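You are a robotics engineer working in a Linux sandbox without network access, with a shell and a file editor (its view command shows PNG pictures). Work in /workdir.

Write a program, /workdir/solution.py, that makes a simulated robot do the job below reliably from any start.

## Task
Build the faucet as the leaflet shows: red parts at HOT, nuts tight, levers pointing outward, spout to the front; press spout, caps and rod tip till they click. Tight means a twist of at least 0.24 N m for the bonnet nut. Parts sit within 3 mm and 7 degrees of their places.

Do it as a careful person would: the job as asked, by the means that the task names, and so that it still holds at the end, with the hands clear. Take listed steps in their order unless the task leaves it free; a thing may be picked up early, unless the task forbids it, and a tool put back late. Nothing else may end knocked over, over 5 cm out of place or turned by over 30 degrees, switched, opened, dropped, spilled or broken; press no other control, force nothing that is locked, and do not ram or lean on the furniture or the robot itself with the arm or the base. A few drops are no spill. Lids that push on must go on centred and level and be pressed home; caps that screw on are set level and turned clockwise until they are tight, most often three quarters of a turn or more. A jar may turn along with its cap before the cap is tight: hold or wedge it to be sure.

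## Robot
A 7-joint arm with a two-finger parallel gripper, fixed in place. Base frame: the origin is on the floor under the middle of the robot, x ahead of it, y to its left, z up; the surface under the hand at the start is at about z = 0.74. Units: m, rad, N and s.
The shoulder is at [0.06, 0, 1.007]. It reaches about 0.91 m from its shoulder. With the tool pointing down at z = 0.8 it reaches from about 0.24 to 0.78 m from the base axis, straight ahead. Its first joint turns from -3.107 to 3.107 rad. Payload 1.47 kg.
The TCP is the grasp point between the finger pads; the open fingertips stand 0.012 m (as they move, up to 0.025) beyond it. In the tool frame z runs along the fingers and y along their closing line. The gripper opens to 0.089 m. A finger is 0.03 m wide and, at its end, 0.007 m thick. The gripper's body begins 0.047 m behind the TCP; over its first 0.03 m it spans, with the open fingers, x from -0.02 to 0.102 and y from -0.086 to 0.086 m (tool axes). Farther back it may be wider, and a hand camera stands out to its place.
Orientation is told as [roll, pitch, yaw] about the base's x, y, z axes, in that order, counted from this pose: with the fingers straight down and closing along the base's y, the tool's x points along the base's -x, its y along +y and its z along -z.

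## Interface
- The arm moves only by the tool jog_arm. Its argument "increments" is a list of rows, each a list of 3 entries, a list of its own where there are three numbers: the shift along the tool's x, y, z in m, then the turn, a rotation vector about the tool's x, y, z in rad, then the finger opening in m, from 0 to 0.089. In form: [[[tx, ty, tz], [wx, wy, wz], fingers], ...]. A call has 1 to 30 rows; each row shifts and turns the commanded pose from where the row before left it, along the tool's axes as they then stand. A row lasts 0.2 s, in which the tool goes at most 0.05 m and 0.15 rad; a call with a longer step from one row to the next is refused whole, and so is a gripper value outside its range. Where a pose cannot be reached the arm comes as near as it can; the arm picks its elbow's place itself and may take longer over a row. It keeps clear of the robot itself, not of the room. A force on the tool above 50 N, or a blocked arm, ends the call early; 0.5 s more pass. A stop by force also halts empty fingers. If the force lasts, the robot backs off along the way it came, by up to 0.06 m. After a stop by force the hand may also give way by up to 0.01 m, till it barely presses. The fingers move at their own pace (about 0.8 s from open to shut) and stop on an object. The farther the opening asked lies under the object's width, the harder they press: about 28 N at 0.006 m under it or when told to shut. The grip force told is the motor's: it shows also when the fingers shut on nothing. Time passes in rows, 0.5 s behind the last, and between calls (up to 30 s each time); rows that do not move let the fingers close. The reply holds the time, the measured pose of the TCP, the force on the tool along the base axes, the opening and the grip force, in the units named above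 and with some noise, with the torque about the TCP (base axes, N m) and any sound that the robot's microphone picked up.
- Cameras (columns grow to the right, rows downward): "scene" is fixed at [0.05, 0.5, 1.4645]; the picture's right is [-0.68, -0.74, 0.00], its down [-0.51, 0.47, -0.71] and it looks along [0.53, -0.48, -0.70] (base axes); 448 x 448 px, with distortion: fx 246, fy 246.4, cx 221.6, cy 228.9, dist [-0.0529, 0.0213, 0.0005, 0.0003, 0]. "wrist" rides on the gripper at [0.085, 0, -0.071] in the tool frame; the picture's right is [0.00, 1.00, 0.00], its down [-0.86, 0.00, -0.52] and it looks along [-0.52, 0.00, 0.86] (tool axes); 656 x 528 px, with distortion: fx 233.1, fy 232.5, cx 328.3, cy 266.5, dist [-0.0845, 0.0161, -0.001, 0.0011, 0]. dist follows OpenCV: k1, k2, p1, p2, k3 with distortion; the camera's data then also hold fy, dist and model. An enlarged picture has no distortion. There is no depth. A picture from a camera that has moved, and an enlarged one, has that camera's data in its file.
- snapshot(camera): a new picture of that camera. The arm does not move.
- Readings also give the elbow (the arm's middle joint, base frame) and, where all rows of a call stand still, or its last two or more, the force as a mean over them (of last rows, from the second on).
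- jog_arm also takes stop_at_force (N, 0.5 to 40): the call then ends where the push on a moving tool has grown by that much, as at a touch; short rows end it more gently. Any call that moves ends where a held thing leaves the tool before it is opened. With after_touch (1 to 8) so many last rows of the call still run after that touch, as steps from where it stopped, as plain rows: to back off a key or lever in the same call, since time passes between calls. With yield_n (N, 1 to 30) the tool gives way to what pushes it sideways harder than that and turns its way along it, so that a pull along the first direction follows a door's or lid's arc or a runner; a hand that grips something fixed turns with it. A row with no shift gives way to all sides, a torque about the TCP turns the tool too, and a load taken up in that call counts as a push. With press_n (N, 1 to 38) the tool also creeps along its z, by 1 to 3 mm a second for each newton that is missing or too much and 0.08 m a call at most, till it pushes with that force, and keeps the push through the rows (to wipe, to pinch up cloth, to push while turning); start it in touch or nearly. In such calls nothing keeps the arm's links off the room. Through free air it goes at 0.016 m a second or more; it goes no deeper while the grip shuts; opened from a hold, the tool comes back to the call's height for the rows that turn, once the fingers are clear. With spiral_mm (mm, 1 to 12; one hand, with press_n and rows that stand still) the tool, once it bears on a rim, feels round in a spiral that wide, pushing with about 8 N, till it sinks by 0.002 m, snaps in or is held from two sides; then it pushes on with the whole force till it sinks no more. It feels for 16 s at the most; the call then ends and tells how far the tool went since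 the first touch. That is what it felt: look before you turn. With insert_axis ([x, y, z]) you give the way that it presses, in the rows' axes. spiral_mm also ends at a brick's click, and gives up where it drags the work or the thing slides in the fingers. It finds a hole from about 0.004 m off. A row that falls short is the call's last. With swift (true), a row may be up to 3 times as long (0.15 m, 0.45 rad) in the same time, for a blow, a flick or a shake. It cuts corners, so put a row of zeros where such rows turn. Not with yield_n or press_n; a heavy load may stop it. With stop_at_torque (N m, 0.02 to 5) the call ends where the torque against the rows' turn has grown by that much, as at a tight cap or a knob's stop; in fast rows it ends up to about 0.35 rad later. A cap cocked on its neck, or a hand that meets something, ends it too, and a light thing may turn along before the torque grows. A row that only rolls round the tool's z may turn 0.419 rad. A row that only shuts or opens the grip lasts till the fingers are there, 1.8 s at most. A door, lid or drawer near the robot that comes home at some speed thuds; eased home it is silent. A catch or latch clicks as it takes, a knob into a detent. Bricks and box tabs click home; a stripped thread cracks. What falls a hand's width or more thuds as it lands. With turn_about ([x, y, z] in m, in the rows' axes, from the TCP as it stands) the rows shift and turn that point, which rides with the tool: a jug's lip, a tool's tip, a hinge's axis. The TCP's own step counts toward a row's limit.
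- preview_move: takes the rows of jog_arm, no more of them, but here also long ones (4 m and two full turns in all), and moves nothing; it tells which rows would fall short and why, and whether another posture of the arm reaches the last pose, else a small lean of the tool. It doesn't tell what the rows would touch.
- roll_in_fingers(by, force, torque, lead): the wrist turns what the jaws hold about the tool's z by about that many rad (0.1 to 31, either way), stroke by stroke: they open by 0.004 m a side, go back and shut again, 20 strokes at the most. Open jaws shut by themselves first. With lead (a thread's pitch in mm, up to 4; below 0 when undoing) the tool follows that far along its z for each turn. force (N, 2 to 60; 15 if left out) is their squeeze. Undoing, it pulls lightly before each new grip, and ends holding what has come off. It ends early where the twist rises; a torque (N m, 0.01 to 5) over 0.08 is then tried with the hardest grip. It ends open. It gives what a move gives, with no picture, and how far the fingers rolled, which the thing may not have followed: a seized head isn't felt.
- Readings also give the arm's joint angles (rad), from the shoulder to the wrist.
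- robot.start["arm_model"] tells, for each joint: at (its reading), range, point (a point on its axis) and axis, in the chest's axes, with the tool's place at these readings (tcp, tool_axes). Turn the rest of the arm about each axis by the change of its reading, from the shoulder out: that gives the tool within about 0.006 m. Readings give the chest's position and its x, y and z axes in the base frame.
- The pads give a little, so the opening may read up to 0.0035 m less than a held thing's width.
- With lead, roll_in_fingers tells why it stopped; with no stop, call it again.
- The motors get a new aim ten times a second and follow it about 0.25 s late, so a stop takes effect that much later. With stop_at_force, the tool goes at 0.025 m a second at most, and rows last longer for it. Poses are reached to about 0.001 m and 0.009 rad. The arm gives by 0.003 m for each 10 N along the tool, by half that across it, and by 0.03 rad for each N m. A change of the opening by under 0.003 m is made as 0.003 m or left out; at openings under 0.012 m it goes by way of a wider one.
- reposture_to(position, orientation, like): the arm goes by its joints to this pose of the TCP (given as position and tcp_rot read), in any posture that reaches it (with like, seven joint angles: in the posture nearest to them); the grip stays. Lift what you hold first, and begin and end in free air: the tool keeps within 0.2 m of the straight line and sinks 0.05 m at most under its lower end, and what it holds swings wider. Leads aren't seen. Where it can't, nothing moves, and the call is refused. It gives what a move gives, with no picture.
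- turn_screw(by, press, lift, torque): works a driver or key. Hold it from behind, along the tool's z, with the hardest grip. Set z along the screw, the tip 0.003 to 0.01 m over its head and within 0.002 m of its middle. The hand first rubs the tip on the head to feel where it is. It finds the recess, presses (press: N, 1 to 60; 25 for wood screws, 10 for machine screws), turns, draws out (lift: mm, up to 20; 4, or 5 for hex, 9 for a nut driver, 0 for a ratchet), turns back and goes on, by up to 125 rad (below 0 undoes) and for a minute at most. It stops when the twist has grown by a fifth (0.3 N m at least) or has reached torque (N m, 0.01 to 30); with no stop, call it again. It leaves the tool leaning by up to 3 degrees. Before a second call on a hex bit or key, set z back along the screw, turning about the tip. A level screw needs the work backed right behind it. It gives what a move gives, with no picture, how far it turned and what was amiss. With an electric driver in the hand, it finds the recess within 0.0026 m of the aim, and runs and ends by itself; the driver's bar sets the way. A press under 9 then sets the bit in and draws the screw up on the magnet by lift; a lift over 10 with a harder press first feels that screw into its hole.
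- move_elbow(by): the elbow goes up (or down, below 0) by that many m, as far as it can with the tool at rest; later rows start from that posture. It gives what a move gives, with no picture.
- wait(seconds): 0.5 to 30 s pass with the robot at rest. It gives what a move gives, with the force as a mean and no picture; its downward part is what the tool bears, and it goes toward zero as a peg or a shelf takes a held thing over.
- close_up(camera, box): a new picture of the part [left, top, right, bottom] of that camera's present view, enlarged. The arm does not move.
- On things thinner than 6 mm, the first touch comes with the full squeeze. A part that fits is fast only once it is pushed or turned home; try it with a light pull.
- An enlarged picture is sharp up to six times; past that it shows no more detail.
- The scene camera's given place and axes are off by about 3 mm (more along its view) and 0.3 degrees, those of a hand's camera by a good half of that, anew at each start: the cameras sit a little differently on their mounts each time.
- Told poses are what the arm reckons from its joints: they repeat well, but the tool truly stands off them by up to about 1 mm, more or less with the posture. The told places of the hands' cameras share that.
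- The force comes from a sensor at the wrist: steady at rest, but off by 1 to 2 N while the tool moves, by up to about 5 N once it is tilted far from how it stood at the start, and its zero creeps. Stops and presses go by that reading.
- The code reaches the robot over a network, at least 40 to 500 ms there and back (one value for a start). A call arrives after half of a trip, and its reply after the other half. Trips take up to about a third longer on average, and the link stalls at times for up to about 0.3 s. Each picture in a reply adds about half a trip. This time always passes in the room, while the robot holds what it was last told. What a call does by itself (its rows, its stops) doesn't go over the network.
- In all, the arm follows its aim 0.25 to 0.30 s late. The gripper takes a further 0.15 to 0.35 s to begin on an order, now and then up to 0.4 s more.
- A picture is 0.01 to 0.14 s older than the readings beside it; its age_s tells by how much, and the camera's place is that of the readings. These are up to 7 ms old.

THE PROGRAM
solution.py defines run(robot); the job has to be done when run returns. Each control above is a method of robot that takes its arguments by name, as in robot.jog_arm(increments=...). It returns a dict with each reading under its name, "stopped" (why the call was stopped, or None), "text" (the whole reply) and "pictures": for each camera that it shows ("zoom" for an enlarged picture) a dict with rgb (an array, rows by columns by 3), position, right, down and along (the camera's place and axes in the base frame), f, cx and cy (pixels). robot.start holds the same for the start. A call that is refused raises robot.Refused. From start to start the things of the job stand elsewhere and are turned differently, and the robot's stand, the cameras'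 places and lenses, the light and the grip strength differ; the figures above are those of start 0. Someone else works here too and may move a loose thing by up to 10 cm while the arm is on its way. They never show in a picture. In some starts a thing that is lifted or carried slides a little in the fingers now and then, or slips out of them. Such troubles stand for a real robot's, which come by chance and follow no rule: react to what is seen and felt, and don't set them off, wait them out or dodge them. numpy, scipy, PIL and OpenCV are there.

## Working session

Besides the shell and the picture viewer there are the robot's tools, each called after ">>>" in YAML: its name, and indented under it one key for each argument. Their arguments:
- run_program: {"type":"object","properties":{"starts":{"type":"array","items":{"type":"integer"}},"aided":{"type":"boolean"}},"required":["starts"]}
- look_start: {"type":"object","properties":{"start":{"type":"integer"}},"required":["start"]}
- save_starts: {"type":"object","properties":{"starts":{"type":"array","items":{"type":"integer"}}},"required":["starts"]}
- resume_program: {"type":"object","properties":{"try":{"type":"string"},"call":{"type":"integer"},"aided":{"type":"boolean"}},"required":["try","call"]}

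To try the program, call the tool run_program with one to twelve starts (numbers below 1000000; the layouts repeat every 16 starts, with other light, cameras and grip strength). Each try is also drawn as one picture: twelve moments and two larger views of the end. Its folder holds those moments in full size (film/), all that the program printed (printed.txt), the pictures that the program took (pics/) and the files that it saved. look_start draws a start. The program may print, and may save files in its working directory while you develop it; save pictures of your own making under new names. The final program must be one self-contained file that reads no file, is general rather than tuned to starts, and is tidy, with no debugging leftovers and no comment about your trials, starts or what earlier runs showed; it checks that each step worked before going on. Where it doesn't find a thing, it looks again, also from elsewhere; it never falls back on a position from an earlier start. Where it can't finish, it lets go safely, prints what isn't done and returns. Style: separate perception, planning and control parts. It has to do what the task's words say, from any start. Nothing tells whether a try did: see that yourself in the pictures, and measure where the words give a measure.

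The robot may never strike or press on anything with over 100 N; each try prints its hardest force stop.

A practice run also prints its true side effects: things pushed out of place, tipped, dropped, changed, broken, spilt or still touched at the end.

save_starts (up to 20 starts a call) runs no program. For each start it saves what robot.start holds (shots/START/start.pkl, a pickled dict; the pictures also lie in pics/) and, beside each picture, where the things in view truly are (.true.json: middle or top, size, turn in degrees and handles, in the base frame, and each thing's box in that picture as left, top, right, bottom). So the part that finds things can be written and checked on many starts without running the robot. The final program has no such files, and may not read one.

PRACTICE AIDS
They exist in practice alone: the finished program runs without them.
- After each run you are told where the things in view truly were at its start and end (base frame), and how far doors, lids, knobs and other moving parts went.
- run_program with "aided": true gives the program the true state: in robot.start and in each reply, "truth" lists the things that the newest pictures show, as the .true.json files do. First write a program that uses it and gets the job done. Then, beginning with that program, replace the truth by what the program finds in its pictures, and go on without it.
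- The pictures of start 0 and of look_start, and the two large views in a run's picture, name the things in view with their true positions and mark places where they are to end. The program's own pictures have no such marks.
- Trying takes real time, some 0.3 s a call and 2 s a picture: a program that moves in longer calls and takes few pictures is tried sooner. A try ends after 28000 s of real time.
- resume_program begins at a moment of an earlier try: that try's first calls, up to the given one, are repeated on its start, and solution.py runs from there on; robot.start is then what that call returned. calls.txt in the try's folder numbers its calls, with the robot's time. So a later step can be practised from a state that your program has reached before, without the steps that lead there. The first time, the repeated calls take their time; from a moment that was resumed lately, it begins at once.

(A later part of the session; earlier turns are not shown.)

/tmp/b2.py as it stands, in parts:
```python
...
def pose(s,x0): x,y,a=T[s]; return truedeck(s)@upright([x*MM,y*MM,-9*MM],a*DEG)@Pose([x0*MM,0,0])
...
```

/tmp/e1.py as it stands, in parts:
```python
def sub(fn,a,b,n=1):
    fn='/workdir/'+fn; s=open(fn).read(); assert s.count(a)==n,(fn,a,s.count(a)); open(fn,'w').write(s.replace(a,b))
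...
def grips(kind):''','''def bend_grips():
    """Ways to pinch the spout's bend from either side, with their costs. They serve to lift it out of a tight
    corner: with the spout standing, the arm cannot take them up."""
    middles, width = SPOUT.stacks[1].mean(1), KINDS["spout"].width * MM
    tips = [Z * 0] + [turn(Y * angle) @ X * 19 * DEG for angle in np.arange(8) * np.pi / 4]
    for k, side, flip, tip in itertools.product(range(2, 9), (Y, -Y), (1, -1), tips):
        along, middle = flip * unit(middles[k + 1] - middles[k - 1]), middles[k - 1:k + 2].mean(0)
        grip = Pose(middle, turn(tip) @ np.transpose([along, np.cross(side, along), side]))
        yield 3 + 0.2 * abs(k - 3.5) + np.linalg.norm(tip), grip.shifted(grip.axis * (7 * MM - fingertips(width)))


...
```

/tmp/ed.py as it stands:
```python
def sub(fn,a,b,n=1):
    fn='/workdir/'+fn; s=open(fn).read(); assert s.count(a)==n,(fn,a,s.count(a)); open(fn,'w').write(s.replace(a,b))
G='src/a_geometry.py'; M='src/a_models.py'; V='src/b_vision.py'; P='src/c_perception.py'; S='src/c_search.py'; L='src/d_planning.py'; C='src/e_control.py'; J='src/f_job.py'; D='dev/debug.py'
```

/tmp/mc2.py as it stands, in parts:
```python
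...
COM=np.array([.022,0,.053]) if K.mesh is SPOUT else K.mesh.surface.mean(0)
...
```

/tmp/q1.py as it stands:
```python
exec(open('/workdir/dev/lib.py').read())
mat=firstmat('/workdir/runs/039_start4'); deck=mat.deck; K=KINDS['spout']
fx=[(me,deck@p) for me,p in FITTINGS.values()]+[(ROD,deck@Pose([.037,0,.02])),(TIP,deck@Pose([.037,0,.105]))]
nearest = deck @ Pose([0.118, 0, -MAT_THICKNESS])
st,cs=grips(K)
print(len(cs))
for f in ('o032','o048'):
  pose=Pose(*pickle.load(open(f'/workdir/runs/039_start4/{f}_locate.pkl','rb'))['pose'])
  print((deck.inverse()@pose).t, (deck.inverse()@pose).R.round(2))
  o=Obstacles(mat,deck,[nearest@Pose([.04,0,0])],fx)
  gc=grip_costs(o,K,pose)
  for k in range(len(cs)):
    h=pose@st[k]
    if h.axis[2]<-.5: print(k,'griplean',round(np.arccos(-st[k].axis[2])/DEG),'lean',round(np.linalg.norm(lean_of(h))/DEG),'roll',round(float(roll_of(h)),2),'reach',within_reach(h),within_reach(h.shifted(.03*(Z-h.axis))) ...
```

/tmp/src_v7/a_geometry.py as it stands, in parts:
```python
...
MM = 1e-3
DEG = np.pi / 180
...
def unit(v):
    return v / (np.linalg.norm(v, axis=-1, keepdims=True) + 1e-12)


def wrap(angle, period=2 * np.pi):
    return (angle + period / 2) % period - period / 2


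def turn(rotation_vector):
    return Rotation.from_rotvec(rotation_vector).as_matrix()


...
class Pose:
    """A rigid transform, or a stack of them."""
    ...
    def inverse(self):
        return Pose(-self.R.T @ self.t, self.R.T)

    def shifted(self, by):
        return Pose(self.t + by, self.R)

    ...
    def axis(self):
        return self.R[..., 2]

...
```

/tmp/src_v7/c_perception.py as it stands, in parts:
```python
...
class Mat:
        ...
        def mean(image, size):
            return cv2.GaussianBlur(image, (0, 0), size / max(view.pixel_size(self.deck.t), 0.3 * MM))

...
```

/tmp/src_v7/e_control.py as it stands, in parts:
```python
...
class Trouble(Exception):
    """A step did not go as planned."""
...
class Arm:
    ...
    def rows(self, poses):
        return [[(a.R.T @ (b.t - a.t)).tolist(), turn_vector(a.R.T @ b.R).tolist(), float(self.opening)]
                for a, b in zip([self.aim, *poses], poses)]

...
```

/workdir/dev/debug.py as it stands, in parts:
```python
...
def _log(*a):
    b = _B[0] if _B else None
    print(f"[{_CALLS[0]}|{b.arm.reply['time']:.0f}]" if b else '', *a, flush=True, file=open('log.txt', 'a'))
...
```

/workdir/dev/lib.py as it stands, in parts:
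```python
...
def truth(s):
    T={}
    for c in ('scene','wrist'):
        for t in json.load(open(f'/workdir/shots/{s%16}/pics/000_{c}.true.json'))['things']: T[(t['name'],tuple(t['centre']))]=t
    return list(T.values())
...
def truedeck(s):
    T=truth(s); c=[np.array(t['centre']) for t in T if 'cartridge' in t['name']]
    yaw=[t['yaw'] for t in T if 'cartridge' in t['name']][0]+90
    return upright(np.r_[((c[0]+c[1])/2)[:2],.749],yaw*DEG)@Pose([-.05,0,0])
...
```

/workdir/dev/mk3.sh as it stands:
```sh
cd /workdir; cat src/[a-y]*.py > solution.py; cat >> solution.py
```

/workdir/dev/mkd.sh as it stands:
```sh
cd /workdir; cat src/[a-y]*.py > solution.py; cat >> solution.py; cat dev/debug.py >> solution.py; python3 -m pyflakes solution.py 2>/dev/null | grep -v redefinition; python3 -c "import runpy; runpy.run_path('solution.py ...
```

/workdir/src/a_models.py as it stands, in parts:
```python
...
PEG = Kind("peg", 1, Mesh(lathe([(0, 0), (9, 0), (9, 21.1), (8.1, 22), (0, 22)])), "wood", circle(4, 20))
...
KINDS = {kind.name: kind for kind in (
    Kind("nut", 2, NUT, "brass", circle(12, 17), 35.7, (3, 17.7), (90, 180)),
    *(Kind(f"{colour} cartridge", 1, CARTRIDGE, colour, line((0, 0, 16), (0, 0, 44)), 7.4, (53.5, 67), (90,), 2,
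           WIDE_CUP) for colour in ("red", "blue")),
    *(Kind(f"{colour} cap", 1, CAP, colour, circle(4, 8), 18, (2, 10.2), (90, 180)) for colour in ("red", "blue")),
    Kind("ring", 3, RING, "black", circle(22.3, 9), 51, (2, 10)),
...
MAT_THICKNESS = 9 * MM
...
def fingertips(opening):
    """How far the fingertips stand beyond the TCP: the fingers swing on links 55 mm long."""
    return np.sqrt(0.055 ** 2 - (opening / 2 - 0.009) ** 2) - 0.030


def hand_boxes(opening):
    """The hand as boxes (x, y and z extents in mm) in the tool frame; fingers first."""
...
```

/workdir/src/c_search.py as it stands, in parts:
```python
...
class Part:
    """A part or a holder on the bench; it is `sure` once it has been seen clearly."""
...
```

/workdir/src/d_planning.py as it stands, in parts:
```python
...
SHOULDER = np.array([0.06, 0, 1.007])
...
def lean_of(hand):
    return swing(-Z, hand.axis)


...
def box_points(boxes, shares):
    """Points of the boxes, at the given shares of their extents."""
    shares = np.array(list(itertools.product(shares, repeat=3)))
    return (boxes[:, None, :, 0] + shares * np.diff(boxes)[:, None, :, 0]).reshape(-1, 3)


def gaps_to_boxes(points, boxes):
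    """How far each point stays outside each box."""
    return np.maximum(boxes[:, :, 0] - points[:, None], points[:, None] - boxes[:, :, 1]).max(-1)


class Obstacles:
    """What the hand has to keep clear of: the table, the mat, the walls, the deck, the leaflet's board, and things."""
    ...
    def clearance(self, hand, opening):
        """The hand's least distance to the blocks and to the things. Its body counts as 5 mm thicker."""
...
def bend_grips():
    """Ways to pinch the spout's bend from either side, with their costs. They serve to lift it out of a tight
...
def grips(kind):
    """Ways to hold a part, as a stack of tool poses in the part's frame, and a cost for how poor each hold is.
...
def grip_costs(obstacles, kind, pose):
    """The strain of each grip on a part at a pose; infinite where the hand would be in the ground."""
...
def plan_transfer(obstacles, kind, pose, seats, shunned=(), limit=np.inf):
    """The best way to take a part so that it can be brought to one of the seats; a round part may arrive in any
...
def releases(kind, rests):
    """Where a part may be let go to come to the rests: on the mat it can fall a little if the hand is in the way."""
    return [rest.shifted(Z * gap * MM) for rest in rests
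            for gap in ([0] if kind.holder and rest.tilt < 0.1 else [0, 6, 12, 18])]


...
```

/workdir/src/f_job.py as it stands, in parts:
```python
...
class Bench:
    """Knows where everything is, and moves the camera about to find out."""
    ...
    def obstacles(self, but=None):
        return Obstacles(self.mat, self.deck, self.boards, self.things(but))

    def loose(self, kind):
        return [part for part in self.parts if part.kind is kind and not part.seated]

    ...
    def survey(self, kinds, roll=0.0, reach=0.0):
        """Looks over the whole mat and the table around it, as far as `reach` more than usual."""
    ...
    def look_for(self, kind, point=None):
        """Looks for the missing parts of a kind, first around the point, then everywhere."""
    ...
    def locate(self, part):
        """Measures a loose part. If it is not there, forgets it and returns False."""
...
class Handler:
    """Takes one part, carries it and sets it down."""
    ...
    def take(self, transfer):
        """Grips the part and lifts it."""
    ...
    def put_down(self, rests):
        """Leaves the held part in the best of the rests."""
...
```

```bash
cd /workdir; sed -e 's/^    t0=time.time(); out=plan2.*/    diag(p,mat,gap); continue/' -e 's/^FIRST=.*/exec(open("\/tmp\/diag.py").read())/' /tmp/mc2.py > /tmp/mc3.py; cat > /tmp/diag.py <<'EOF'
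def diag(pose,mat,gap):
    deck=mat.deck; o=Obstacles(mat,deck,[deck @ Pose([gap, 0, -MAT_THICKNESS])],[(m,deck@p) for m,p in seated0])
    st,cs=grips(K); gc=grip_costs(o,K,pose); rows=[]
    print('==',n,'gap',round(gap,3),(deck.inverse()(pose(COM))/MM).round(),'dist',np.linalg.norm((pose(COM)-SHOULDER)[:2]).round(3),'down',sum((pose@st[k]).axis[2]<-.5 for k in range(len(cs))),'reach',np.isfinite(gc).sum())
    for k in np.flatnonzero(np.isfinite(gc)):
        h=pose@st[k]; op=.0368; boxes=hand_boxes(op)*MM; boxes[8:]+=[-5*MM,5*MM]; s=h(box_points(boxes,(0,.5,1)))
        g=[gaps_to_boxes(b(s),e).min(1) for b,e in o.blocks]
        rows.append((min(o.clearance(h,op)),k,cs[k].round(1),round(np.linalg.norm(lean_of(h))/DEG),[(round(x.min()*1e3),int(x.argmin()//27)) for x in g],round(o.clearance(h,op)[1]*1e3)))
    for r in sorted(rows,reverse=True)[:2]: print('  ',r[1:])
EOF
python3 /tmp/mc3.py spout 60 0 1 4 5 9 16 22 23 30 39 45 53 54 58; python3 - <<'EOF'
exec(open('/workdir/dev/lib.py').read())
for s in range(16):
    d=truedeck(s); T=[t for t in truth(s) if 'leaflet' in t['name']]
    print(s,(d.inverse()([0,0,.749])[:2]/MM).round(),[( (d.inverse()(t['centre'])/MM).round(), round(wrap(t['yaw']*DEG-d.yaw+np.pi/2)/DEG)) for t in T][:1])
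EOF
```

```text
== 1 gap 0.15 [ 110. -159.   12.] dist 0.622 down 158 reach 42
   (np.int64(297), np.float64(3.6), 8, [(-2, 0), (30, 2), (-14, 4)], 20)
   (np.int64(290), np.float64(3.6), 7, [(0, 0), (31, 2), (-14, 4)], 20)
== 4 gap 0.135 [ 80. 108.  29.] dist 0.604 down 154 reach 9
   (np.int64(244), np.float64(2.2), 49, [(-9, 0), (-17, 3), (18, 4)], -17)
   (np.int64(240), np.float64(2.3), 49, [(-7, 0), (-18, 3), (19, 4)], -16)
== 5 gap 0.15 [  36. -152.   37.] dist 0.686 down 197 reach 113
   (np.int64(225), np.float64(2.2), 58, [(29, 0), (15, 4), (107, 0)], 3)
   (np.int64(230), np.float64(2.0), 58, [(25, 0), (11, 4), (102, 0)], 3)
== 9 gap 0.169 [ 44. 152.  38.] dist 0.665 down 182 reach 123
   (np.int64(97), np.float64(2.0), 44, [(26, 4), (6, 4), (88, 14)], -4)
   (np.int64(102), np.float64(2.4), 63, [(12, 3), (-5, 3), (126, 0)], -6)
== 16 gap 0.151 [ 104. -114.   15.] dist 0.66 down 156 reach 4
   (np.int64(285), np.float64(2.2), 43, [(-1, 4), (22, 10), (-7, 7)], -9)
   (np.int64(522), np.float64(4.2), 6, [(6, 4), (22, 6), (-30, 11)], 20)
== 22 gap 0.129 [ 74. -99.  22.] dist 0.567 down 150 reach 44
   (np.int64(319), np.float64(3.6), 9, [(5, 4), (10, 1), (-6, 7)], 16)
   (np.int64(310), np.float64(3.6), 9, [(5, 0), (10, 5), (-6, 3)], 16)
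== 23 gap 0.14 [108.  84.  40.] dist 0.626 down 24 reach 11
   (np.int64(277), np.float64(2.2), 23, [(8, 4), (23, 1), (10, 11)], -7)
   (np.int64(275), np.float64(2.1), 23, [(6, 4), (19, 1), (12, 11)], -11)
== 30 gap 0.16 [ 55. 105.  47.] dist 0.658 down 64 reach 19
   (np.int64(286), np.float64(2.2), 43, [(21, 4), (1, 4), (88, 0)], -11)
   (np.int64(284), np.float64(2.2), 43, [(21, 0), (1, 0), (88, 4)], -11)
== 39 gap 0.139 [ 54. 160.  37.] dist 0.666 down 108 reach 12
   (np.int64(264), np.float64(2.3), 34, [(0, 4), (3, 5), (51, 0)], -5)
   (np.int64(240), np.float64(2.3), 31, [(3, 4), (1, 5), (54, 0)], -16)
== 45 gap 0.13 [110.  -5.  26.] dist 0.715 down 156 reach 109
   (np.int64(486), np.float64(4.0), 41, [(7, 4), (7, 7), (-10, 0)], -9)
   (np.int64(477), np.float64(4.0), 41, [(7, 0), (-2, 11), (-10, 4)], -9)
== 53 gap 0.134 [44. -5. 32.] dist 0.646 down 156 reach 55
   (np.int64(522), np.float64(4.2), 24, [(23, 4), (3, 4), (66, 14)], -7)
   (np.int64(520), np.float64(4.2), 9, [(31, 0), (11, 0), (89, 11)], -7)
== 54 gap 0.133 [ 49. -12.  40.] dist 0.655 down 178 reach 24
   (np.int64(240), np.float64(2.3), 59, [(4, 7), (-16, 7), (63, 0)], -15)
   (np.int64(274), np.float64(2.1), 57, [(3, 7), (-17, 7), (54, 0)], -16)
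== 58 gap 0.152 [105.  53.  13.] dist 0.541 down 158 reach 132
   (np.int64(304), np.float64(3.6), 20, [(0, 4), (1, 0), (32, 4)], 3)
   (np.int64(340), np.float64(3.4), 20, [(1, 4), (-1, 0), (35, 7)], -1)
0 [-545.  -10.] []
1 [-595.  -10.] []
2 [-645.   40.] []
3 [-645.   89.] []
4 [-545.  -10.] []
5 [-645.   40.] []
6 [-595.   40.] []
7 [-595.   90.] []
8 [-545.  -10.] []
9 [-595.   40.] []
10 [-545.  140.] []
11 [-645.   91.] []
12 [-645.  -10.] []
13 [-545.  -10.] []
14 [-495.   90.] []
15 [-645.  140.] []
```

```bash
cd /workdir; cat /tmp/ed.py - > /tmp/e1.py <<'EOF'
sub(L,'''    for k, side, flip, tip in itertools.product(range(2, 9), (Y, -Y), (1, -1), tips):
        along, middle = flip * unit(middles[k + 1] - middles[k - 1]), middles[k - 1:k + 2].mean(0)
        grip = Pose(middle, turn(tip) @ np.transpose([along, np.cross(side, along), side]))
        yield 3 + 0.2 * abs(k - 3.5) + np.linalg.norm(tip), grip.shifted(grip.axis * (7 * MM - fingertips(width)))
''','''    for k, side, flip, tip, depth in itertools.product(range(2, 9), (Y, -Y), (1, -1), tips, (8, 4)):
        along, middle = flip * unit(middles[k + 1] - middles[k - 1]), middles[k - 1:k + 2].mean(0)
        grip = Pose(middle, turn(tip) @ np.transpose([along, np.cross(side, along), side]))
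        yield (4 + 0.2 * abs(k - 3.5) + np.linalg.norm(tip) - 0.12 * depth,
               grip.shifted(grip.axis * (depth * MM - fingertips(width))))
''')
EOF
python3 /tmp/e1.py; python3 /tmp/mc2.py spout 60 0 1 16 22 45 58;  python3 /tmp/q1.py | grep -v None | head
cat > dev/bend_test.py <<'EOF'


_leaflet = leaflet
def leaflet(hot, cold):
    return [s for s in _leaflet(hot, cold) if s.kind == "spout"]
def _stock(self):
    if not self.parts:
        self.parts += [Part(KINDS[k], self.deck @ Pose([x, 0, z]), sure=True, seated=True) for k, x, z in (("ring", 0, .02), ("rod", .037, .02), ("tip", .037, .105))]
    _stock0(self)
_stock0 = Bench.take_stock; Bench.take_stock = _stock
EOF
sh dev/mkd.sh < dev/bend_test.py; sed -n 186,194p runs/039_start4/calls.txt
```

```text
1 spout [-545.  -10.] [ 110. -159.   12.] tilt 104 ny 0.96 -21 shove shove rest96(36>6) 17s
16 spout [-595.  -10.] [ 104. -114.   15.] tilt 106 ny 0.91 -59 shove shove rest96(24>20b) 13s
22 spout [-546.   -9.] [ 74. -99.  22.] tilt 99 ny 0.92 82 shove shove shove rest96(33>15b) 26s
45 spout [-645.   89.] [110.  -5.  26.] tilt 77 ny 0.93 -38 STUCK 9s
58 spout [-495.   90.] [105.  53.  13.] tilt 89 ny 1.0 164 STUCK 14s
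793
[ 0.05770666 -0.06529256  0.04167207] [[ 0.75 -0.3   0.6 ]
 [-0.66 -0.26  0.7 ]
 [-0.06 -0.92 -0.39]]
309 griplean 109 lean 5 roll -2.82 reach False False inf [0.0048 0.008 ] (0.0, 0.042800000000000005)
310 griplean 109 lean 5 roll -2.82 reach False False inf [0.0064 0.0083] (0.0, 0.042800000000000005)
[ 0.06036848 -0.03539971  0.04027229] [[ 0.6  -0.31  0.74]
 [-0.8  -0.31  0.51]
 [ 0.07 -0.9  -0.43]]
186 313.9 s jog_arm
187 315.5 s jog_arm
188 316.9 s jog_arm
189 321.4 s jog_arm
190 322.4 s jog_arm
191 323.7 s jog_arm
192 326.9 s jog_arm
193 327.0 s close_up
194 330.7 s jog_arm
```

>>> resume_program:
  try: "039_start4"
  call: 189
  aided: true

```text
start 4: the program ran to its end; ended at 781 s after 193 calls; force stops 0; side effects: none; picture: runs/040_start4/film.png
truly, at the start (base frame, m): red cartridge middle [0.555, 0.287, 0.785], turned -45.0 degrees; chrome bell cover middle [0.614, 0.018, 0.762], turned 18.0 degrees; faucet lever middle [0.442, 0.117, 0.757], turned -45.0 degrees; blue cartridge middle [0.272, 0.569, 0.785], turned -45.0 degrees; chrome bell cover middle [0.145, 0.335, 0.771], turned 102.0 degrees; faucet lever middle [0.08, 0.444, 0.757], turned -153.0 degrees; black base ring middle [0.15, 0.523, 0.754], turned 120.0 degrees; black base ring middle [0.385, 0.257, 0.754], turned -41.0 degrees; black base ring middle [0.36, 0.151, 0.754], turned -62.0 degrees; drain lift rod middle [0.127, 0.58, 0.794], turned -45.0 degrees; bonnet nut middle [0.608, 0.234, 0.758], turned -45.0 degrees; red index cap middle [0.53, 0.366, 0.755], turned -125.0 degrees; bonnet nut middle [0.219, 0.622, 0.758], turned -45.0 degrees; blue index cap middle [-0.016, 0.524, 0.755], turned 110.0 degrees; faucet spout middle [0.532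, 0.066, 0.803], turned -45.0 degrees; brass rod tip middle [0.256, 0.368, 0.757], turned -162.0 degrees
truly, at the end (base frame, m): red cartridge middle [0.555, 0.287, 0.785], turned -45.0 degrees; chrome bell cover middle [0.614, 0.018, 0.762], turned 18.0 degrees; faucet lever middle [0.442, 0.117, 0.757], turned -45.0 degrees; blue cartridge middle [0.272, 0.569, 0.785], turned -45.0 degrees; chrome bell cover middle [0.145, 0.335, 0.771], turned 102.0 degrees; faucet lever middle [0.08, 0.444, 0.757], turned -153.0 degrees; black base ring middle [0.15, 0.523, 0.754], turned 120.0 degrees; black base ring middle [0.378, 0.392, 0.774], turned -25.0 degrees; black base ring middle [0.36, 0.151, 0.754], turned -62.0 degrees; drain lift rod middle [0.404, 0.419, 0.814], turned -75.0 degrees; bonnet nut middle [0.608, 0.234, 0.758], turned -45.0 degrees; red index cap middle [0.53, 0.366, 0.755], turned -125.0 degrees; bonnet nut middle [0.219, 0.622, 0.758], turned -45.0 degrees; blue index cap middle [-0.016, 0.524, 0.755], turned 110.0 degrees; faucet spout middle [0.349, 0.364, 0.834], turned -45.0 degrees; brass rod tip middle [0.404, 0.419, 0.862], turned -172.0 degrees
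spout (stub): the part left the fingers
The faucet is built.
```

```bash
cd /workdir; sh dev/mk3.sh </dev/null; sed -n '/STEP spout/,$p' runs/040_start4/log.txt | grep -v "no plan" | cut -c1-190 | head -70
```

```text
[78|504] STEP spout (stub) real 633s
[82|514]   locate spout s=0.73 at [465.  387.5 790.5] moved [-0.   0.3  0.6] tilt 112.7 yaw 8 err [-3.  -2.   1.1] tilt 113 yaw -95.0
[86|525]   locate peg s=0.77 at [562.4  95.9 749.2] moved [ 0.4 -0.1  0.5] tilt 0.1 yaw -4 
[91|542]     SHOVED
[95|548]   locate spout s=0.72 at [451.6 390.3 791. ] moved [ 12.2 -20.9   0.4] tilt 113.2 yaw -3 err [-3.3 -0.6  0.4] tilt 113 yaw -105.0
[99|585]   locate peg s=0.77 at [562.4  95.9 749.1] moved [-0.1 -0.  -0.2] tilt 0.2 yaw -4 
[99|585]   plan cost 3.59 grip-lean 101 lean 12 roll 0.61 at [-44.6   0.   11.4] open 43 (0.1s)
[101|590]   reach spout s=0.74 d(tool)=[-0.2 -0.1  0. ] err [-3.4 -0.8  0.4] tilt 113 yaw -105.0
[107|598]     grip 29.6 of 28.8 F [ 0.8 -0.5  0.7] 27.9N
[110|605]   in_hand spout s=0.72 d(tool)=[ 1.7 -0.8 -0.4] r=[ 0.2 -0.6 -1.9] err [-0.3  4.3 -0.2] tilt 97 yaw 155.0
[113|614]   in_hand spout s=0.70 d(tool)=[ 0.1  0.1 -0. ] r=[-0.  -0.2 -0.1] err [0.2 3.2 0.6] tilt 97 yaw 156.0
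[115|618]     touch [-0.2  0.1 38. ] F [-0.1 -0.1  0. ]
[117|620]     SET DOWN tilt 96 lean 6
[121|626]   locate spout s=0.65 at [481.6 244.3 771.2] moved [-0.3  0.6 -1.5] tilt 96.1 yaw -118 err [-0.2  4.4 -0.3] tilt 96 yaw 136.0
[121|626]   plan cost 4.46 grip-lean 68 lean 29 roll -0.95 at [-37.    0.   37.6] open 43 (0.0s)
[123|631]   reach spout s=0.71 d(tool)=[ 0.4  0.  -0.2] err [ 0.2  4.1 -0.3] tilt 96 yaw 136.0
[129|640]     grip 29.2 of 28.8 F [0.1 0.1 0.2] 28.0N
[130|640]     stopped: stopped in row 4: the held thing left the tool; the commanded pose is now the measured one
[130|641] TROUBLE the part left the fingers at [0.526 0.219 0.817] in ['move', 'follow', 'command', '_note2', 'note']
[136|650]   on_post spout s=0.43 off [ 2.5 -2.9 -2.3] tilt 1 err [-139.5  242.6   66. ] tilt 96 yaw 139.0
[148|671] spot [('nut', 1.14, [50, -274]), ('nut', 1.09, [50, 276]), ('red cartridge', 0.73, [50, -199]), ('blue cartridge', 0.75, [50, 201]), ('red cap', 1.11, [90, -125]), ('blue cap', 1.0
[152|710]   locate spout s=0.67 at [476.8 247.5 771.6] moved [-2.5  2.1 -1.6] tilt 96.3 yaw -117 err [-0.2  3.9 -0. ] tilt 96 yaw 139.0
[156|718]   leaning tip s=0.78 top off [-0.5  0.3 -0. ] tilt 0.1 err [-0.2  0.1 -0. ] tilt 0 yaw -172.0
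[160|726]   locate spout s=0.71 at [476.8 247.2 771.8] moved [-0.1 -0.3  0.2] tilt 96.4 yaw -117 err [-0.3  3.5  0.1] tilt 96 yaw 139.0
[160|726]   plan cost 5.47 grip-lean 68 lean 29 roll -0.95 at [-37.    0.   37.6] open 43 (0.0s)
[162|731]   reach spout s=0.71 d(tool)=[ 0.5 -0.1 -0.3] err [0.3 3.3 0.1] tilt 96 yaw 139.0
[168|740]     grip 28.8 of 28.8 F [-0.2  0.1  0.6] 28.4N
[171|747]   in_hand spout s=0.67 d(tool)=[ 0.4 -0.2 -0.3] r=[-0.4  0.3 -0.3] err [ 2.3  2.6 -2.2] tilt 1 yaw -45.0
[173|752]   in_hand spout s=0.71 d(tool)=[-0.1 -0.1  0.1] r=[ 0.  -0.1 -0.3] err [ 2.4  1.7 -1.8] tilt 1 yaw -45.0
[174|752]   insert stub s=0.00 d(tool)=[0. 0. 0.] 
[178|760]     touch [0.3 0.1 1.9] F [0.4 0.  2.3]
[183|764]     heard snap F [-1.1, 0.5, 28.0]
[184|766]     pressed 42 rest F [0.5 1.  2.4] z 0.8278
[190|777]   leaning tip s=0.79 top off [-0.5  0.1 -0.4] tilt 0.1 err [-0.3 -0.  -0.3] tilt 0 yaw -172.0
[192|779]   check spout s=0.70 d(tool)=[ 0.4 -0.3 -0. ] r=[ 0.  -0.1  0.3] err [ 2.4  2.6 -2.4] tilt 0 yaw -45.0
[193|781] END real 1042s cpu 247s 330MB
```

```bash
cd /workdir; cat > dev/bend_test.py <<'EOF'


_leaflet = leaflet
def leaflet(hot, cold):
    return [s for s in _leaflet(hot, cold) if s.kind == "spout"]
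def _stock(self):
    self.parts = [part for part in self.parts if part.seated or part.kind.name not in KINDS]
    self.survey(KINDS.values()); self.look_for(KINDS["spout"])
    for spout in self.loose(KINDS["spout"]): self.look_for(PEG, spout.centre)
Bench.take_stock = _stock
_tf = Handler.take_for; _LEFT = [4]
def _tf2(self, seats, located=False):
    bench, part = self.bench, self.part
    rng = np.random.default_rng(int(abs(bench.deck.t[0]) * 1e6) + _LEFT[0])
    while _LEFT[0]:
        _LEFT[0] -= 1
        if not bench.locate(part): raise Trouble('gone')
        stack, costs = grips(self.kind); keep = costs.copy(); n = len(list(bend_grips()))
        costs[:-n] += 50; costs[-n:] = rng.uniform(0, 3, n)
        rests = [r for r in self.rests() if r.tilt > 1 and abs(r.R[2, 1] - part.pose.R[2, 1]) < .5]
        t = plan_transfer(bench.obstacles(part), self.kind, part.pose, releases(self.kind, rests)); costs[:] = keep
        if t:
            _log('BEND at', (t.grip(Z * fingertips(.0288)) / MM).round(), t.grip.axis.round(2))
            self.take(t); self.put_down(t.seats)
    _tf(self, seats)
Handler.take_for = _tf2
EOF
sh dev/mkd.sh < dev/bend_test.py
```

```text
(no output)
```

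>>> run_program:
  starts: [5,6,7,9]
  aided: true

```text
start 5: the program ran to its end; ended at 501 s after 237 calls; force stops 0; side effects: none; picture: runs/041_start5/film.png
truly, at the start (base frame, m): red cartridge middle [0.661, 0.322, 0.785], turned -45.0 degrees; chrome bell cover middle [0.718, 0.182, 0.771], turned 82.0 degrees; faucet lever middle [0.548, 0.152, 0.757], turned -45.0 degrees; blue cartridge middle [0.378, 0.605, 0.785], turned -45.0 degrees; chrome bell cover middle [0.277, 0.757, 0.771], turned 90.0 degrees; faucet lever middle [0.209, 0.492, 0.757], turned 135.0 degrees; black base ring middle [0.165, 0.641, 0.754], turned -144.0 degrees; black base ring middle [0.297, 0.417, 0.754], turned -31.0 degrees; black base ring middle [0.465, 0.262, 0.754], turned 100.0 degrees; drain lift rod middle [0.233, 0.615, 0.794], turned -45.0 degrees; bonnet nut middle [0.714, 0.269, 0.758], turned -45.0 degrees; red index cap middle [0.665, 0.372, 0.755], turned 147.0 degrees; bonnet nut middle [0.322, 0.672, 0.758], turned 132.0 degrees; blue index cap middle [0.212, 0.423, 0.755], turned -38.0 degrees; faucet spout middle [0.63, 0.109, 0.765], turned -37.0 degrees; brass rod tip middle [0.416, 0.317, 0.757], turned -124.0 degrees
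truly, at the end (base frame, m): red cartridge middle [0.661, 0.322, 0.785], turned -45.0 degrees; faucet lever middle [0.545, 0.148, 0.757], turned -38.0 degrees; blue cartridge middle [0.378, 0.605, 0.785], turned -45.0 degrees; chrome bell cover middle [0.277, 0.757, 0.771], turned 90.0 degrees; faucet lever middle [0.209, 0.492, 0.757], turned 135.0 degrees; black base ring middle [0.165, 0.641, 0.754], turned -144.0 degrees; black base ring middle [0.297, 0.417, 0.754], turned -31.0 degrees; black base ring middle [0.465, 0.262, 0.754], turned 100.0 degrees; drain lift rod middle [0.233, 0.615, 0.794], turned -45.0 degrees; bonnet nut middle [0.714, 0.269, 0.758], turned -45.0 degrees; red index cap middle [0.665, 0.372, 0.755], turned 147.0 degrees; bonnet nut middle [0.322, 0.672, 0.758], turned 132.0 degrees; blue index cap middle [0.212, 0.423, 0.755], turned -38.0 degrees; faucet spout middle [0.456, 0.399, 0.834], turned -45.0 degrees; brass rod tip middle [0.416, 0.317, 0.757], turned -124.0 degrees; faucet deck middle [0.484, 0.428, 0.777], turned -45.0 degrees
spout (stub): the spout is held badly
The faucet is built.

start 6: the program ran to its end; ended at 2158 s after 560 calls; force stops 0; side effects: none; picture: runs/041_start6/film.png
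truly, at the start (base frame, m): red cartridge middle [0.626, 0.287, 0.785], turned -45.0 degrees; chrome bell cover middle [0.752, 0.074, 0.762], turned 150.0 degrees; faucet lever middle [0.513, 0.117, 0.757], turned -45.0 degrees; blue cartridge middle [0.343, 0.569, 0.785], turned -45.0 degrees; chrome bell cover middle [0.193, 0.656, 0.771], turned -4.0 degrees; faucet lever middle [0.157, 0.444, 0.757], turned -154.0 degrees; black base ring middle [0.083, 0.469, 0.754], turned 36.0 degrees; black base ring middle [0.292, 0.394, 0.754], turned 152.0 degrees; black base ring middle [0.464, 0.199, 0.754], turned 59.0 degrees; drain lift rod middle [0.198, 0.58, 0.794], turned -45.0 degrees; bonnet nut middle [0.679, 0.234, 0.758], turned -45.0 degrees; red index cap middle [0.334, 0.246, 0.755], turned 116.0 degrees; bonnet nut middle [0.29, 0.622, 0.758], turned -45.0 degrees; blue index cap middle [0.058, 0.523, 0.755], turned 131.0 degrees; faucet spout middle [0.59, 0.088, 0.765], turned -65.0 degrees; brass rod tip middle [0.415, 0.292, 0.757], turned 75.0 degrees
truly, at the end (base frame, m): red cartridge middle [0.625, 0.302, 0.785], turned -28.0 degrees; chrome bell cover middle [0.752, 0.074, 0.762], turned 150.0 degrees; faucet lever middle [0.512, 0.117, 0.757], turned -46.0 degrees; blue cartridge middle [0.343, 0.569, 0.785], turned -45.0 degrees; chrome bell cover middle [0.193, 0.656, 0.771], turned -4.0 degrees; faucet lever middle [0.157, 0.444, 0.757], turned -154.0 degrees; black base ring middle [0.083, 0.469, 0.754], turned 36.0 degrees; black base ring middle [0.292, 0.394, 0.754], turned 152.0 degrees; black base ring middle [0.464, 0.199, 0.754], turned 59.0 degrees; drain lift rod middle [0.198, 0.58, 0.794], turned -45.0 degrees; bonnet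 nut middle [0.679, 0.234, 0.758], turned -45.0 degrees; red index cap middle [0.334, 0.246, 0.755], turned 116.0 degrees; bonnet nut middle [0.29, 0.622, 0.758], turned -45.0 degrees; faucet spout middle [0.584, 0.281, 0.789], turned -88.0 degrees; brass rod tip middle [0.415, 0.292, 0.757], turned 75.0 degrees; faucet leaflet middle [0.596, 0.607, 0.873], turned -41.0 degrees
spout (stub): the part left the fingers
spout (stub): something is in the way at the spout
spout (stub): the spout has moved
spout (stub): the hand cannot get at the spout
spout (stub): the hand cannot get at the spout
spout (stub): the hand cannot get at the spout
spout (stub): the spout is not where it was
Stopped: spout (stub) failed again and again. Not done: spout (stub).

start 7: the program ran to its end; ended at 407 s after 199 calls; force stops 0; side effects: none; picture: runs/041_start7/film.png
truly, at the start (base frame, m): red cartridge middle [0.661, 0.251, 0.785], turned -45.0 degrees; chrome bell cover middle [0.667, 0.15, 0.771], turned -87.0 degrees; faucet lever middle [0.548, 0.081, 0.757], turned -45.0 degrees; blue cartridge middle [0.378, 0.534, 0.785], turned -45.0 degrees; chrome bell cover middle [0.255, 0.697, 0.768], turned -62.0 degrees; faucet lever middle [0.23, 0.418, 0.757], turned 86.0 degrees; black base ring middle [0.257, 0.257, 0.752], turned -9.0 degrees; black base ring middle [0.339, 0.368, 0.754], turned 123.0 degrees; black base ring middle [0.484, 0.131, 0.754], turned 148.0 degrees; drain lift rod middle [0.233, 0.544, 0.794], turned -45.0 degrees; bonnet nut middle [0.714, 0.198, 0.758], turned -45.0 degrees; red index cap middle [0.521, 0.186, 0.755], turned -108.0 degrees; bonnet nut middle [0.325, 0.587, 0.758], turned -45.0 degrees; blue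 index cap middle [0.107, 0.543, 0.751], turned 149.0 degrees; faucet spout middle [0.639, 0.079, 0.765], turned -107.0 degrees; brass rod tip middle [0.456, 0.276, 0.757], turned 12.0 degrees
truly, at the end (base frame, m): red cartridge middle [0.661, 0.251, 0.785], turned -45.0 degrees; chrome bell cover middle [0.667, 0.15, 0.771], turned -87.0 degrees; faucet lever middle [0.548, 0.081, 0.757], turned -45.0 degrees; blue cartridge middle [0.378, 0.534, 0.785], turned -45.0 degrees; chrome bell cover middle [0.255, 0.698, 0.768], turned -62.0 degrees; faucet lever middle [0.23, 0.418, 0.757], turned 86.0 degrees; black base ring middle [0.257, 0.256, 0.752], turned -9.0 degrees; black base ring middle [0.339, 0.368, 0.754], turned 123.0 degrees; black base ring middle [0.484, 0.131, 0.754], turned 148.0 degrees; drain lift rod middle [0.233, 0.544, 0.794], turned -45.0 degrees; bonnet nut middle [0.714, 0.198, 0.758], turned -45.0 degrees; red index cap middle [0.521, 0.186, 0.755], turned -108.0 degrees; bonnet nut middle [0.325, 0.587, 0.758], turned -45.0 degrees; blue index cap middle [0.107, 0.544, 0.75], turned 153.0 degrees; faucet spout middle [0.456, 0.328, 0.834], turned -45.0 degrees; brass rod tip middle [0.456, 0.276, 0.757], turned 12.0 degrees
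The faucet is built.

start 9: the program ran to its end; ended at 450 s after 217 calls; force stops 0; side effects: none; picture: runs/041_start9/film.png
truly, at the start (base frame, m): red cartridge middle [0.626, 0.286, 0.785], turned -45.0 degrees; chrome bell cover middle [0.757, 0.136, 0.77], turned -148.0 degrees; faucet lever middle [0.513, 0.117, 0.757], turned -45.0 degrees; blue cartridge middle [0.343, 0.569, 0.785], turned -45.0 degrees; chrome bell cover middle [0.11, 0.602, 0.771], turned 153.0 degrees; faucet lever middle [0.173, 0.456, 0.757], turned 135.0 degrees; black base ring middle [0.008, 0.498, 0.75], turned 82.0 degrees; black base ring middle [0.231, 0.353, 0.754], turned 161.0 degrees; black base ring middle [0.617, 0.352, 0.754], turned -135.0 degrees; drain lift rod middle [0.198, 0.58, 0.794], turned -45.0 degrees; bonnet nut middle [0.679, 0.233, 0.758], turned -45.0 degrees; red index cap middle [0.466, 0.251, 0.755], turned -92.0 degrees; bonnet nut middle [0.29, 0.622, 0.758], turned -45.0 degrees; blue index cap middle [0.226, 0.679, 0.755], turned 34.0 degrees; faucet spout middle [0.627, 0.08, 0.765], turned 48.0 degrees; brass rod tip middle [0.306, 0.384, 0.757], turned -47.0 degrees
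truly, at the end (base frame, m): red cartridge middle [0.626, 0.286, 0.785], turned -45.0 degrees; chrome bell cover middle [0.757, 0.136, 0.77], turned -148.0 degrees; faucet lever middle [0.513, 0.117, 0.757], turned -45.0 degrees; blue cartridge middle [0.343, 0.569, 0.785], turned -45.0 degrees; chrome bell cover middle [0.11, 0.602, 0.771], turned 153.0 degrees; faucet lever middle [0.173, 0.456, 0.757], turned 135.0 degrees; black base ring middle [0.008, 0.498, 0.75], turned 82.0 degrees; black base ring middle [0.231, 0.353, 0.754], turned 160.0 degrees; black base ring middle [0.617, 0.352, 0.754], turned -135.0 degrees; drain lift rod middle [0.198, 0.58, 0.794], turned -45.0 degrees; bonnet nut middle [0.679, 0.233, 0.758], turned -45.0 degrees; red index cap middle [0.466, 0.251, 0.755], turned -92.0 degrees; bonnet nut middle [0.29, 0.622, 0.758], turned -45.0 degrees; blue index cap middle [0.226, 0.679, 0.755], turned 34.0 degrees; faucet spout middle [0.42, 0.364, 0.834], turned -45.0 degrees; brass rod tip middle [0.306, 0.384, 0.757], turned -47.0 degrees
spout (stub): something is in the way at the spout
The faucet is built.
```

```bash
cd /workdir; sh dev/mk3.sh </dev/null; for s in 5 6 7 9; do echo == $s; sed -n '/STEP spout/,$p' runs/041_start$s/log.txt | grep -E "BEND|grip [0-9]|in_hand|TROUBLE|SET DOWN|heard|SHOVED" | sed 's/err.*//' | cut -c1-130 | head -34; done
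```

```text
== 5
[49|110] BEND at [ 8.  4. 74.] [0. 1. 0.]
[54|122]     grip 31.8 of 28.8 F [-0.   0.4  0.7] 28.0N
[57|127]   in_hand spout s=0.58 d(tool)=[-1.2  0.4  4.8] r=[-0.4 -5.8  0.6] 
[59|128]   in_hand spout s=0.58 d(tool)=[ 0.8  0.3 -0.7] r=[-0.5  0.9  0.7] 
[61|134]   in_hand spout s=0.64 d(tool)=[-0.4 -0.5  0.1] r=[-0.1 -0.7  0. ] 
[68|144]     SET DOWN tilt 96 lean 11
[72|150] BEND at [22.  8. 85.] [0. 1. 0.]
[77|159]     grip 28.3 of 28.8 F [ 0.3  0.6 -0. ] 28.4N
[80|163]   in_hand spout s=0.76 d(tool)=[ 0.5  0.7 -0.6] r=[ 0.2 -1.2  0.7] 
[82|169]   in_hand spout s=0.75 d(tool)=[-0.  -0.  -0.2] r=[0.5 0.  0.1] 
[86|176]     SET DOWN tilt 96 lean 6
[90|182] BEND at [ 8.  4. 75.] [0.   0.95 0.33]
[95|195]     grip 31.5 of 28.8 F [0.2 0.2 0.5] 27.8N
[98|199]   in_hand spout s=0.50 d(tool)=[2.1 0.2 1. ] r=[-0.2 -5.2  0.6] 
[100|200]   in_hand spout s=0.55 d(tool)=[ 0.1  0.2 -0.4] r=[0.5 0.6 0.5] 
[102|206]   in_hand spout s=0.53 d(tool)=[ 0.4  0.2 -0.5] r=[-0.1 -0.1  0.3] 
[109|215]     SET DOWN tilt 96 lean 10
[113|222] BEND at [ 8.  4. 75.] [0.   0.95 0.33]
[118|233]     grip 31.8 of 28.8 F [ 0.1 -0.   0.1] 27.9N
[121|236]   in_hand spout s=0.53 d(tool)=[1.8 0.4 1.7] r=[ 0.  -4.4  1.1] 
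[123|237]   in_hand spout s=0.54 d(tool)=[ 0.1  0.  -0.1] r=[ 0.2 -0.1  0.1] 
[125|243]   in_hand spout s=0.52 d(tool)=[ 0.3 -0.1 -0.4] r=[-0.2 -0.2  0.4] 
[131|252]     SET DOWN tilt 96 lean 10
[144|274]     grip 29.0 of 28.8 F [ 0.   0.2 -0.2] 28.2N
[147|280]   in_hand spout s=0.80 d(tool)=[-0.1 -0.4 -0.8] r=[-0.1 -0.2 -0.2] 
[149|285]   in_hand spout s=0.78 d(tool)=[-0.  -0.1  0.3] r=[0.7 0.4 0.7] 
[165|313]     grip 29.0 of 28.8 F [ 0.2  0.1 -0.2] 28.1N
[168|319]   in_hand spout s=0.86 d(tool)=[31.9 -0.3 61.1] r=[ -0.4 101.    0. ] 
[168|319] TROUBLE the spout is held badly at [0.461 0.403 0.938] in ['_fit2', 'run', 'place', 'insert', 'carry']
[170|322]   in_hand spout s=0.81 d(tool)=[36.1  0.   2.1] r=[ 0.  41.3 -0. ] 
[170|322] TROUBLE there is no place to put the spout down at [0.46  0.404 0.977] in ['run', 'recover', 'free_hand', 'give_up', 'pu
[175|337]     SET DOWN tilt 143 lean 0
[208|460]     grip 29.0 of 28.8 F [-0.1  0.   0.2] 27.7N
[211|468]   in_hand spout s=0.74 d(tool)=[ 0.4 -0.2 -0.3] r=[0.1 0.4 0.4] 
== 6
[49|111] BEND at [ 3.  4. 68.] [-0.23  0.95  0.23]
[54|125]     grip 31.7 of 28.8 F [ 0.2  0.4 -0.2] 27.8N
[57|130]   in_hand spout s=0.36 d(tool)=[-0.3  1.   0.7] r=[-0.5  0.1  1.1] 
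[59|138]   in_hand spout s=0.68 d(tool)=[1.9 0.8 0.4] r=[ 0.5 -0.5  2.6] 
[61|140]   in_hand spout s=0.76 d(tool)=[ 0.1  0.2 -1. ] r=[ 0.9 -0.5 -0.2] 
[63|146]   in_hand spout s=0.70 d(tool)=[-0.1 -0.1  0.7] r=[0.1 0.3 0. ] 
[70|155]     SET DOWN tilt 96 lean 16
[74|161] BEND at [ 3.  4. 68.] [-0.23  0.95  0.23]
[80|173]     grip 31.7 of 28.8 F [-0.2 -0.1 -0.1] 27.8N
[83|177]   in_hand spout s=0.47 d(tool)=[0.2 1.5 0.4] r=[-0.1 -0.9  1. ] 
[85|180]   in_hand spout s=0.69 d(tool)=[ 1.2  0.6 -0.1] r=[0.6 0.8 2. ] 
[87|181]   in_hand spout s=0.70 d(tool)=[-0.  -0.  -0.1] r=[ 0.3 -0.1 -0. ] 
[89|187]   in_hand spout s=0.68 d(tool)=[-0.1 -0.2  0.4] r=[0.2 0.1 0.1] 
[96|197]     SET DOWN tilt 96 lean 16
[100|203] BEND at [ 8.  4. 74.] [0. 1. 0.]
[105|213]     grip 32.0 of 28.8 F [-0.8  0.3 -0. ] 28.0N
[108|217]   in_hand spout s=0.58 d(tool)=[-1.   0.6  7.2] r=[ -0.2 -11.6   1. ] 
[110|219]   in_hand spout s=0.58 d(tool)=[0.2 0.2 2.1] r=[ 0.  -3.3 -0. ] 
[112|220]   in_hand spout s=0.57 d(tool)=[ 0.1  0.  -0.3] r=[-0.   0.6  0.1] 
[114|226]   in_hand spout s=0.65 d(tool)=[ 1.9  0.7 -6.9] r=[-0.3 13.   1.5] 
[116|229]   in_hand spout s=0.68 d(tool)=[ 0.1 -0.1 -0.2] r=[ 0.1 -0.1  0.2] 
[118|235]   in_hand spout s=0.73 d(tool)=[ 1.   0.3 -0.7] r=[0.1 1.4 0.6] 
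[120|236]   in_hand spout s=0.74 d(tool)=[ 0.2 -0.1 -0.3] r=[0.2 0.2 0.2] 
[125|244]     SET DOWN tilt 96 lean 5
[129|250] BEND at [ 8.  4. 74.] [0. 1. 0.]
[134|260]     grip 32.0 of 28.8 F [-1.   1.2  0.5] 28.0N
[137|263]   in_hand spout s=0.59 d(tool)=[-0.8  0.2  4.4] r=[-0.1 -6.2  1.1] 
[139|265]   in_hand spout s=0.55 d(tool)=[ 0.5  0.4 -0.4] r=[-0.2  1.   0.2] 
[141|271]   in_hand spout s=0.61 d(tool)=[-0.1 -0.5  0. ] r=[-0.  -0.4  0.4] 
[145|278]     SET DOWN tilt 96 lean 11
[158|302]     grip 29.0 of 28.8 F [-0.2  0.1  0.1] 27.7N
[161|308]   in_hand spout s=0.76 d(tool)=[ 0.3 -0.2 -1.8] r=[-0.  -0.  -0.6] 
[163|313]   in_hand spout s=0.78 d(tool)=[ 0.   0.  -0.1] r=[-0.   0.2  0. ] 
[184|344]     grip 29.0 of 28.8 F [0.1 0.5 0.1] 27.7N
== 7
[52|124] BEND at [ 8.  8. 74.] [0. 1. 0.]
[57|140]     grip 31.6 of 28.8 F [ 0.5 -0.3  0.8] 28.4N
[60|146]   in_hand spout s=0.49 d(tool)=[-7.3 -0.3  5.9] r=[0. 0. 1.] 
[62|148]   in_hand spout s=0.54 d(tool)=[ 5.  -1.3 -9. ] r=[-0.4  2.3  1.1] 
[64|150]   in_hand spout s=0.64 d(tool)=[-0.  -0.1  1. ] r=[-0.6  0.1  2. ] 
[66|152]   in_hand spout s=0.65 d(tool)=[-0.3 -0.1  0.3] r=[-0.4 -0.2 -0. ] 
[68|157]   in_hand spout s=0.72 d(tool)=[-0.9 -0.1  0.9] r=[-1.1  0.1  0.6] 
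[75|168]     SET DOWN tilt 96 lean 7
[79|175] BEND at [22.  4. 85.] [0. 1. 0.]
[84|185]     grip 28.8 of 28.8 F [ 0.7 -0.7  0.7] 28.4N
[87|189]   in_hand spout s=0.55 d(tool)=[-0.7 -0.8 -0.8] r=[0.  2.  0.5] 
[89|195]   in_hand spout s=0.67 d(tool)=[-0.9 -0.2  0.4] r=[-0.1  0.4  0.7] 
[93|203]     SET DOWN tilt 96 lean 8
[97|210] BEND at [50.  4. 93.] [0. 1. 0.]
[102|221]     grip 26.4 of 28.8 F [ 1.2 -1.7  0.9] 28.0N
[105|227]   in_hand spout s=0.69 d(tool)=[-1.4 -1.6 -0.7] r=[0.2 0.3 1.3] 
[107|229]   in_hand spout s=0.75 d(tool)=[ 0.1 -0.2 -0.2] r=[-0.3  0.4 -0.1] 
[109|235]   in_hand spout s=0.70 d(tool)=[-0.1  0.   0. ] r=[-0.4  0.3  0. ] 
[113|243]     SET DOWN tilt 96 lean 6
[117|249] BEND at [ 4.  4. 67.] [0. 1. 0.]
[125|265]     grip 31.9 of 28.8 F [0.1 0.5 0.3] 27.9N
[128|271]   in_hand spout s=0.46 d(tool)=[-0.3 -1.3 -0.7] r=[ 0.2  1.5 -0.1] 
[130|278]   in_hand spout s=0.53 d(tool)=[-2.  -0.4  0.4] r=[-0.4  0.   0.9] 
[134|286]     SET DOWN tilt 96 lean 7
[150|317]     grip 29.3 of 28.8 F [-0.4  0.3  0. ] 28.0N
[153|324]   in_hand spout s=0.70 d(tool)=[ 0.2 -0.1 -0.3] r=[-0.   0.3 -0.2] 
[155|330]   in_hand spout s=0.74 d(tool)=[ 0.1 -0.1 -0.1] r=[-0.1  0.2 -0.3] 
[176|373]     grip 29.3 of 28.8 F [-0.1 -0.3  0.7] 27.8N
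[179|379]   in_hand spout s=0.80 d(tool)=[-0.4 -0.2 -0. ] r=[-0.2  0.3  0.2] 
[181|383]   in_hand spout s=0.81 d(tool)=[-0.1 -0.1  0.1] r=[0.1 0.5 0.2] 
[193|397]     heard snap F [0.5, 1.4, 18.5]
== 9
[52|118] BEND at [ 4. -4. 68.] [ 0.23 -0.95  0.23]
[58|134]     grip 31.7 of 28.8 F [-0.6  1.1  0.7] 28.0N
[61|140]   in_hand spout s=0.34 d(tool)=[ 4.9 -0.3 -2.6] r=[ 0.3 -4.9  0.4] 
[63|144]   in_hand spout s=0.36 d(tool)=[ 0.7 -0.8 -0.8] r=[ 0.6  0.2 -0.4] 
[65|152]   in_hand spout s=0.38 d(tool)=[ 0.  -0.  -0.6] r=[-0.2  0.1  0.2] 
[72|164]     SET DOWN tilt 96 lean 12
[76|170] BEND at [ 8. -4. 74.] [ 0. -1.  0.]
[81|179] TROUBLE something is in the way at the spout at [0.569 0.224 0.788] in ['run', 'place', '_tf2', 'take', 'reach']
[107|255] BEND at [14. -4. 80.] [ 0. -1.  0.]
[112|265]     grip 29.4 of 28.8 F [-0.3 -1.   0.4] 28.1N
[115|269]   in_hand spout s=0.58 d(tool)=[ 2.  -0.3  4.8] r=[ 0.1  2.6 -1.7] 
[117|271]   in_hand spout s=0.61 d(tool)=[-0.6 -0.9 -4.7] r=[-0.5 -6.1  0.5] 
[119|272]   in_hand spout s=0.64 d(tool)=[ 0.1 -0.3  0.3] r=[-0.4  0.8  0.3] 
[121|278]   in_hand spout s=0.62 d(tool)=[ 0.8 -0.4 -1.1] r=[-0.5  0.7 -0.9] 
[123|280]   in_hand spout s=0.65 d(tool)=[0.4 0.1 0. ] r=[-0.5  1.  -0.4] 
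[130|290]     SET DOWN tilt 96 lean 6
[134|297] BEND at [ 4. -8. 67.] [ 0. -1.  0.]
[139|308]     grip 31.7 of 28.8 F [-0.5 -1.2  0.6] 27.7N
[142|312]   in_hand spout s=0.37 d(tool)=[-0.3  0.3 -1.1] r=[ 0.   0.8 -0.2] 
[144|319]   in_hand spout s=0.41 d(tool)=[-0.6  0.4  8.1] r=[ 0.2 -6.7  0.1] 
[146|323]   in_hand spout s=0.40 d(tool)=[-0.1  0.2  0.4] r=[-0.1 -0.2 -0.2] 
[148|330]   in_hand spout s=0.50 d(tool)=[-8.4 -0.4  3.9] r=[-0.1 -3.6  0.7] 
[150|333]   in_hand spout s=0.50 d(tool)=[-0.2 -0.2  0.2] r=[0.1 0.2 0.3] 
[152|339]   in_hand spout s=0.47 d(tool)=[-0.  -0.1  0.1] r=[0.2 0.2 0.1] 
[159|352]     SET DOWN tilt 96 lean 15
[172|374]     grip 29.4 of 28.8 F [ 0.3 -0.3  0.4] 27.7N
[175|380]   in_hand spout s=0.66 d(tool)=[ 0.6 -1.4  0.7] r=[-0.1 -2.8 -0.9] 
[177|383]   in_hand spout s=0.69 d(tool)=[ 0.  -0.   0.2] r=[-0.4  0.1  0.1] 
[179|389]   in_hand spout s=0.63 d(tool)=[ 0.5  0.  -0.5] r=[ 0.2 -0.  -0.8] 
[186|400]     SET DOWN tilt 96 lean 8
[195|416]     grip 28.8 of 28.8 F [-0.1 -0.4  0.1] 28.2N
[198|423]   in_hand spout s=0.66 d(tool)=[-0.2  0.  -0.2] r=[0.6 0.4 0.1] 
[200|427]   in_hand spout s=0.70 d(tool)=[-0.2  0.2  0. ] r=[ 0.3 -0.1  0.6] 
[211|440]     heard snap F [3.8, -0.8, 18.8]
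```

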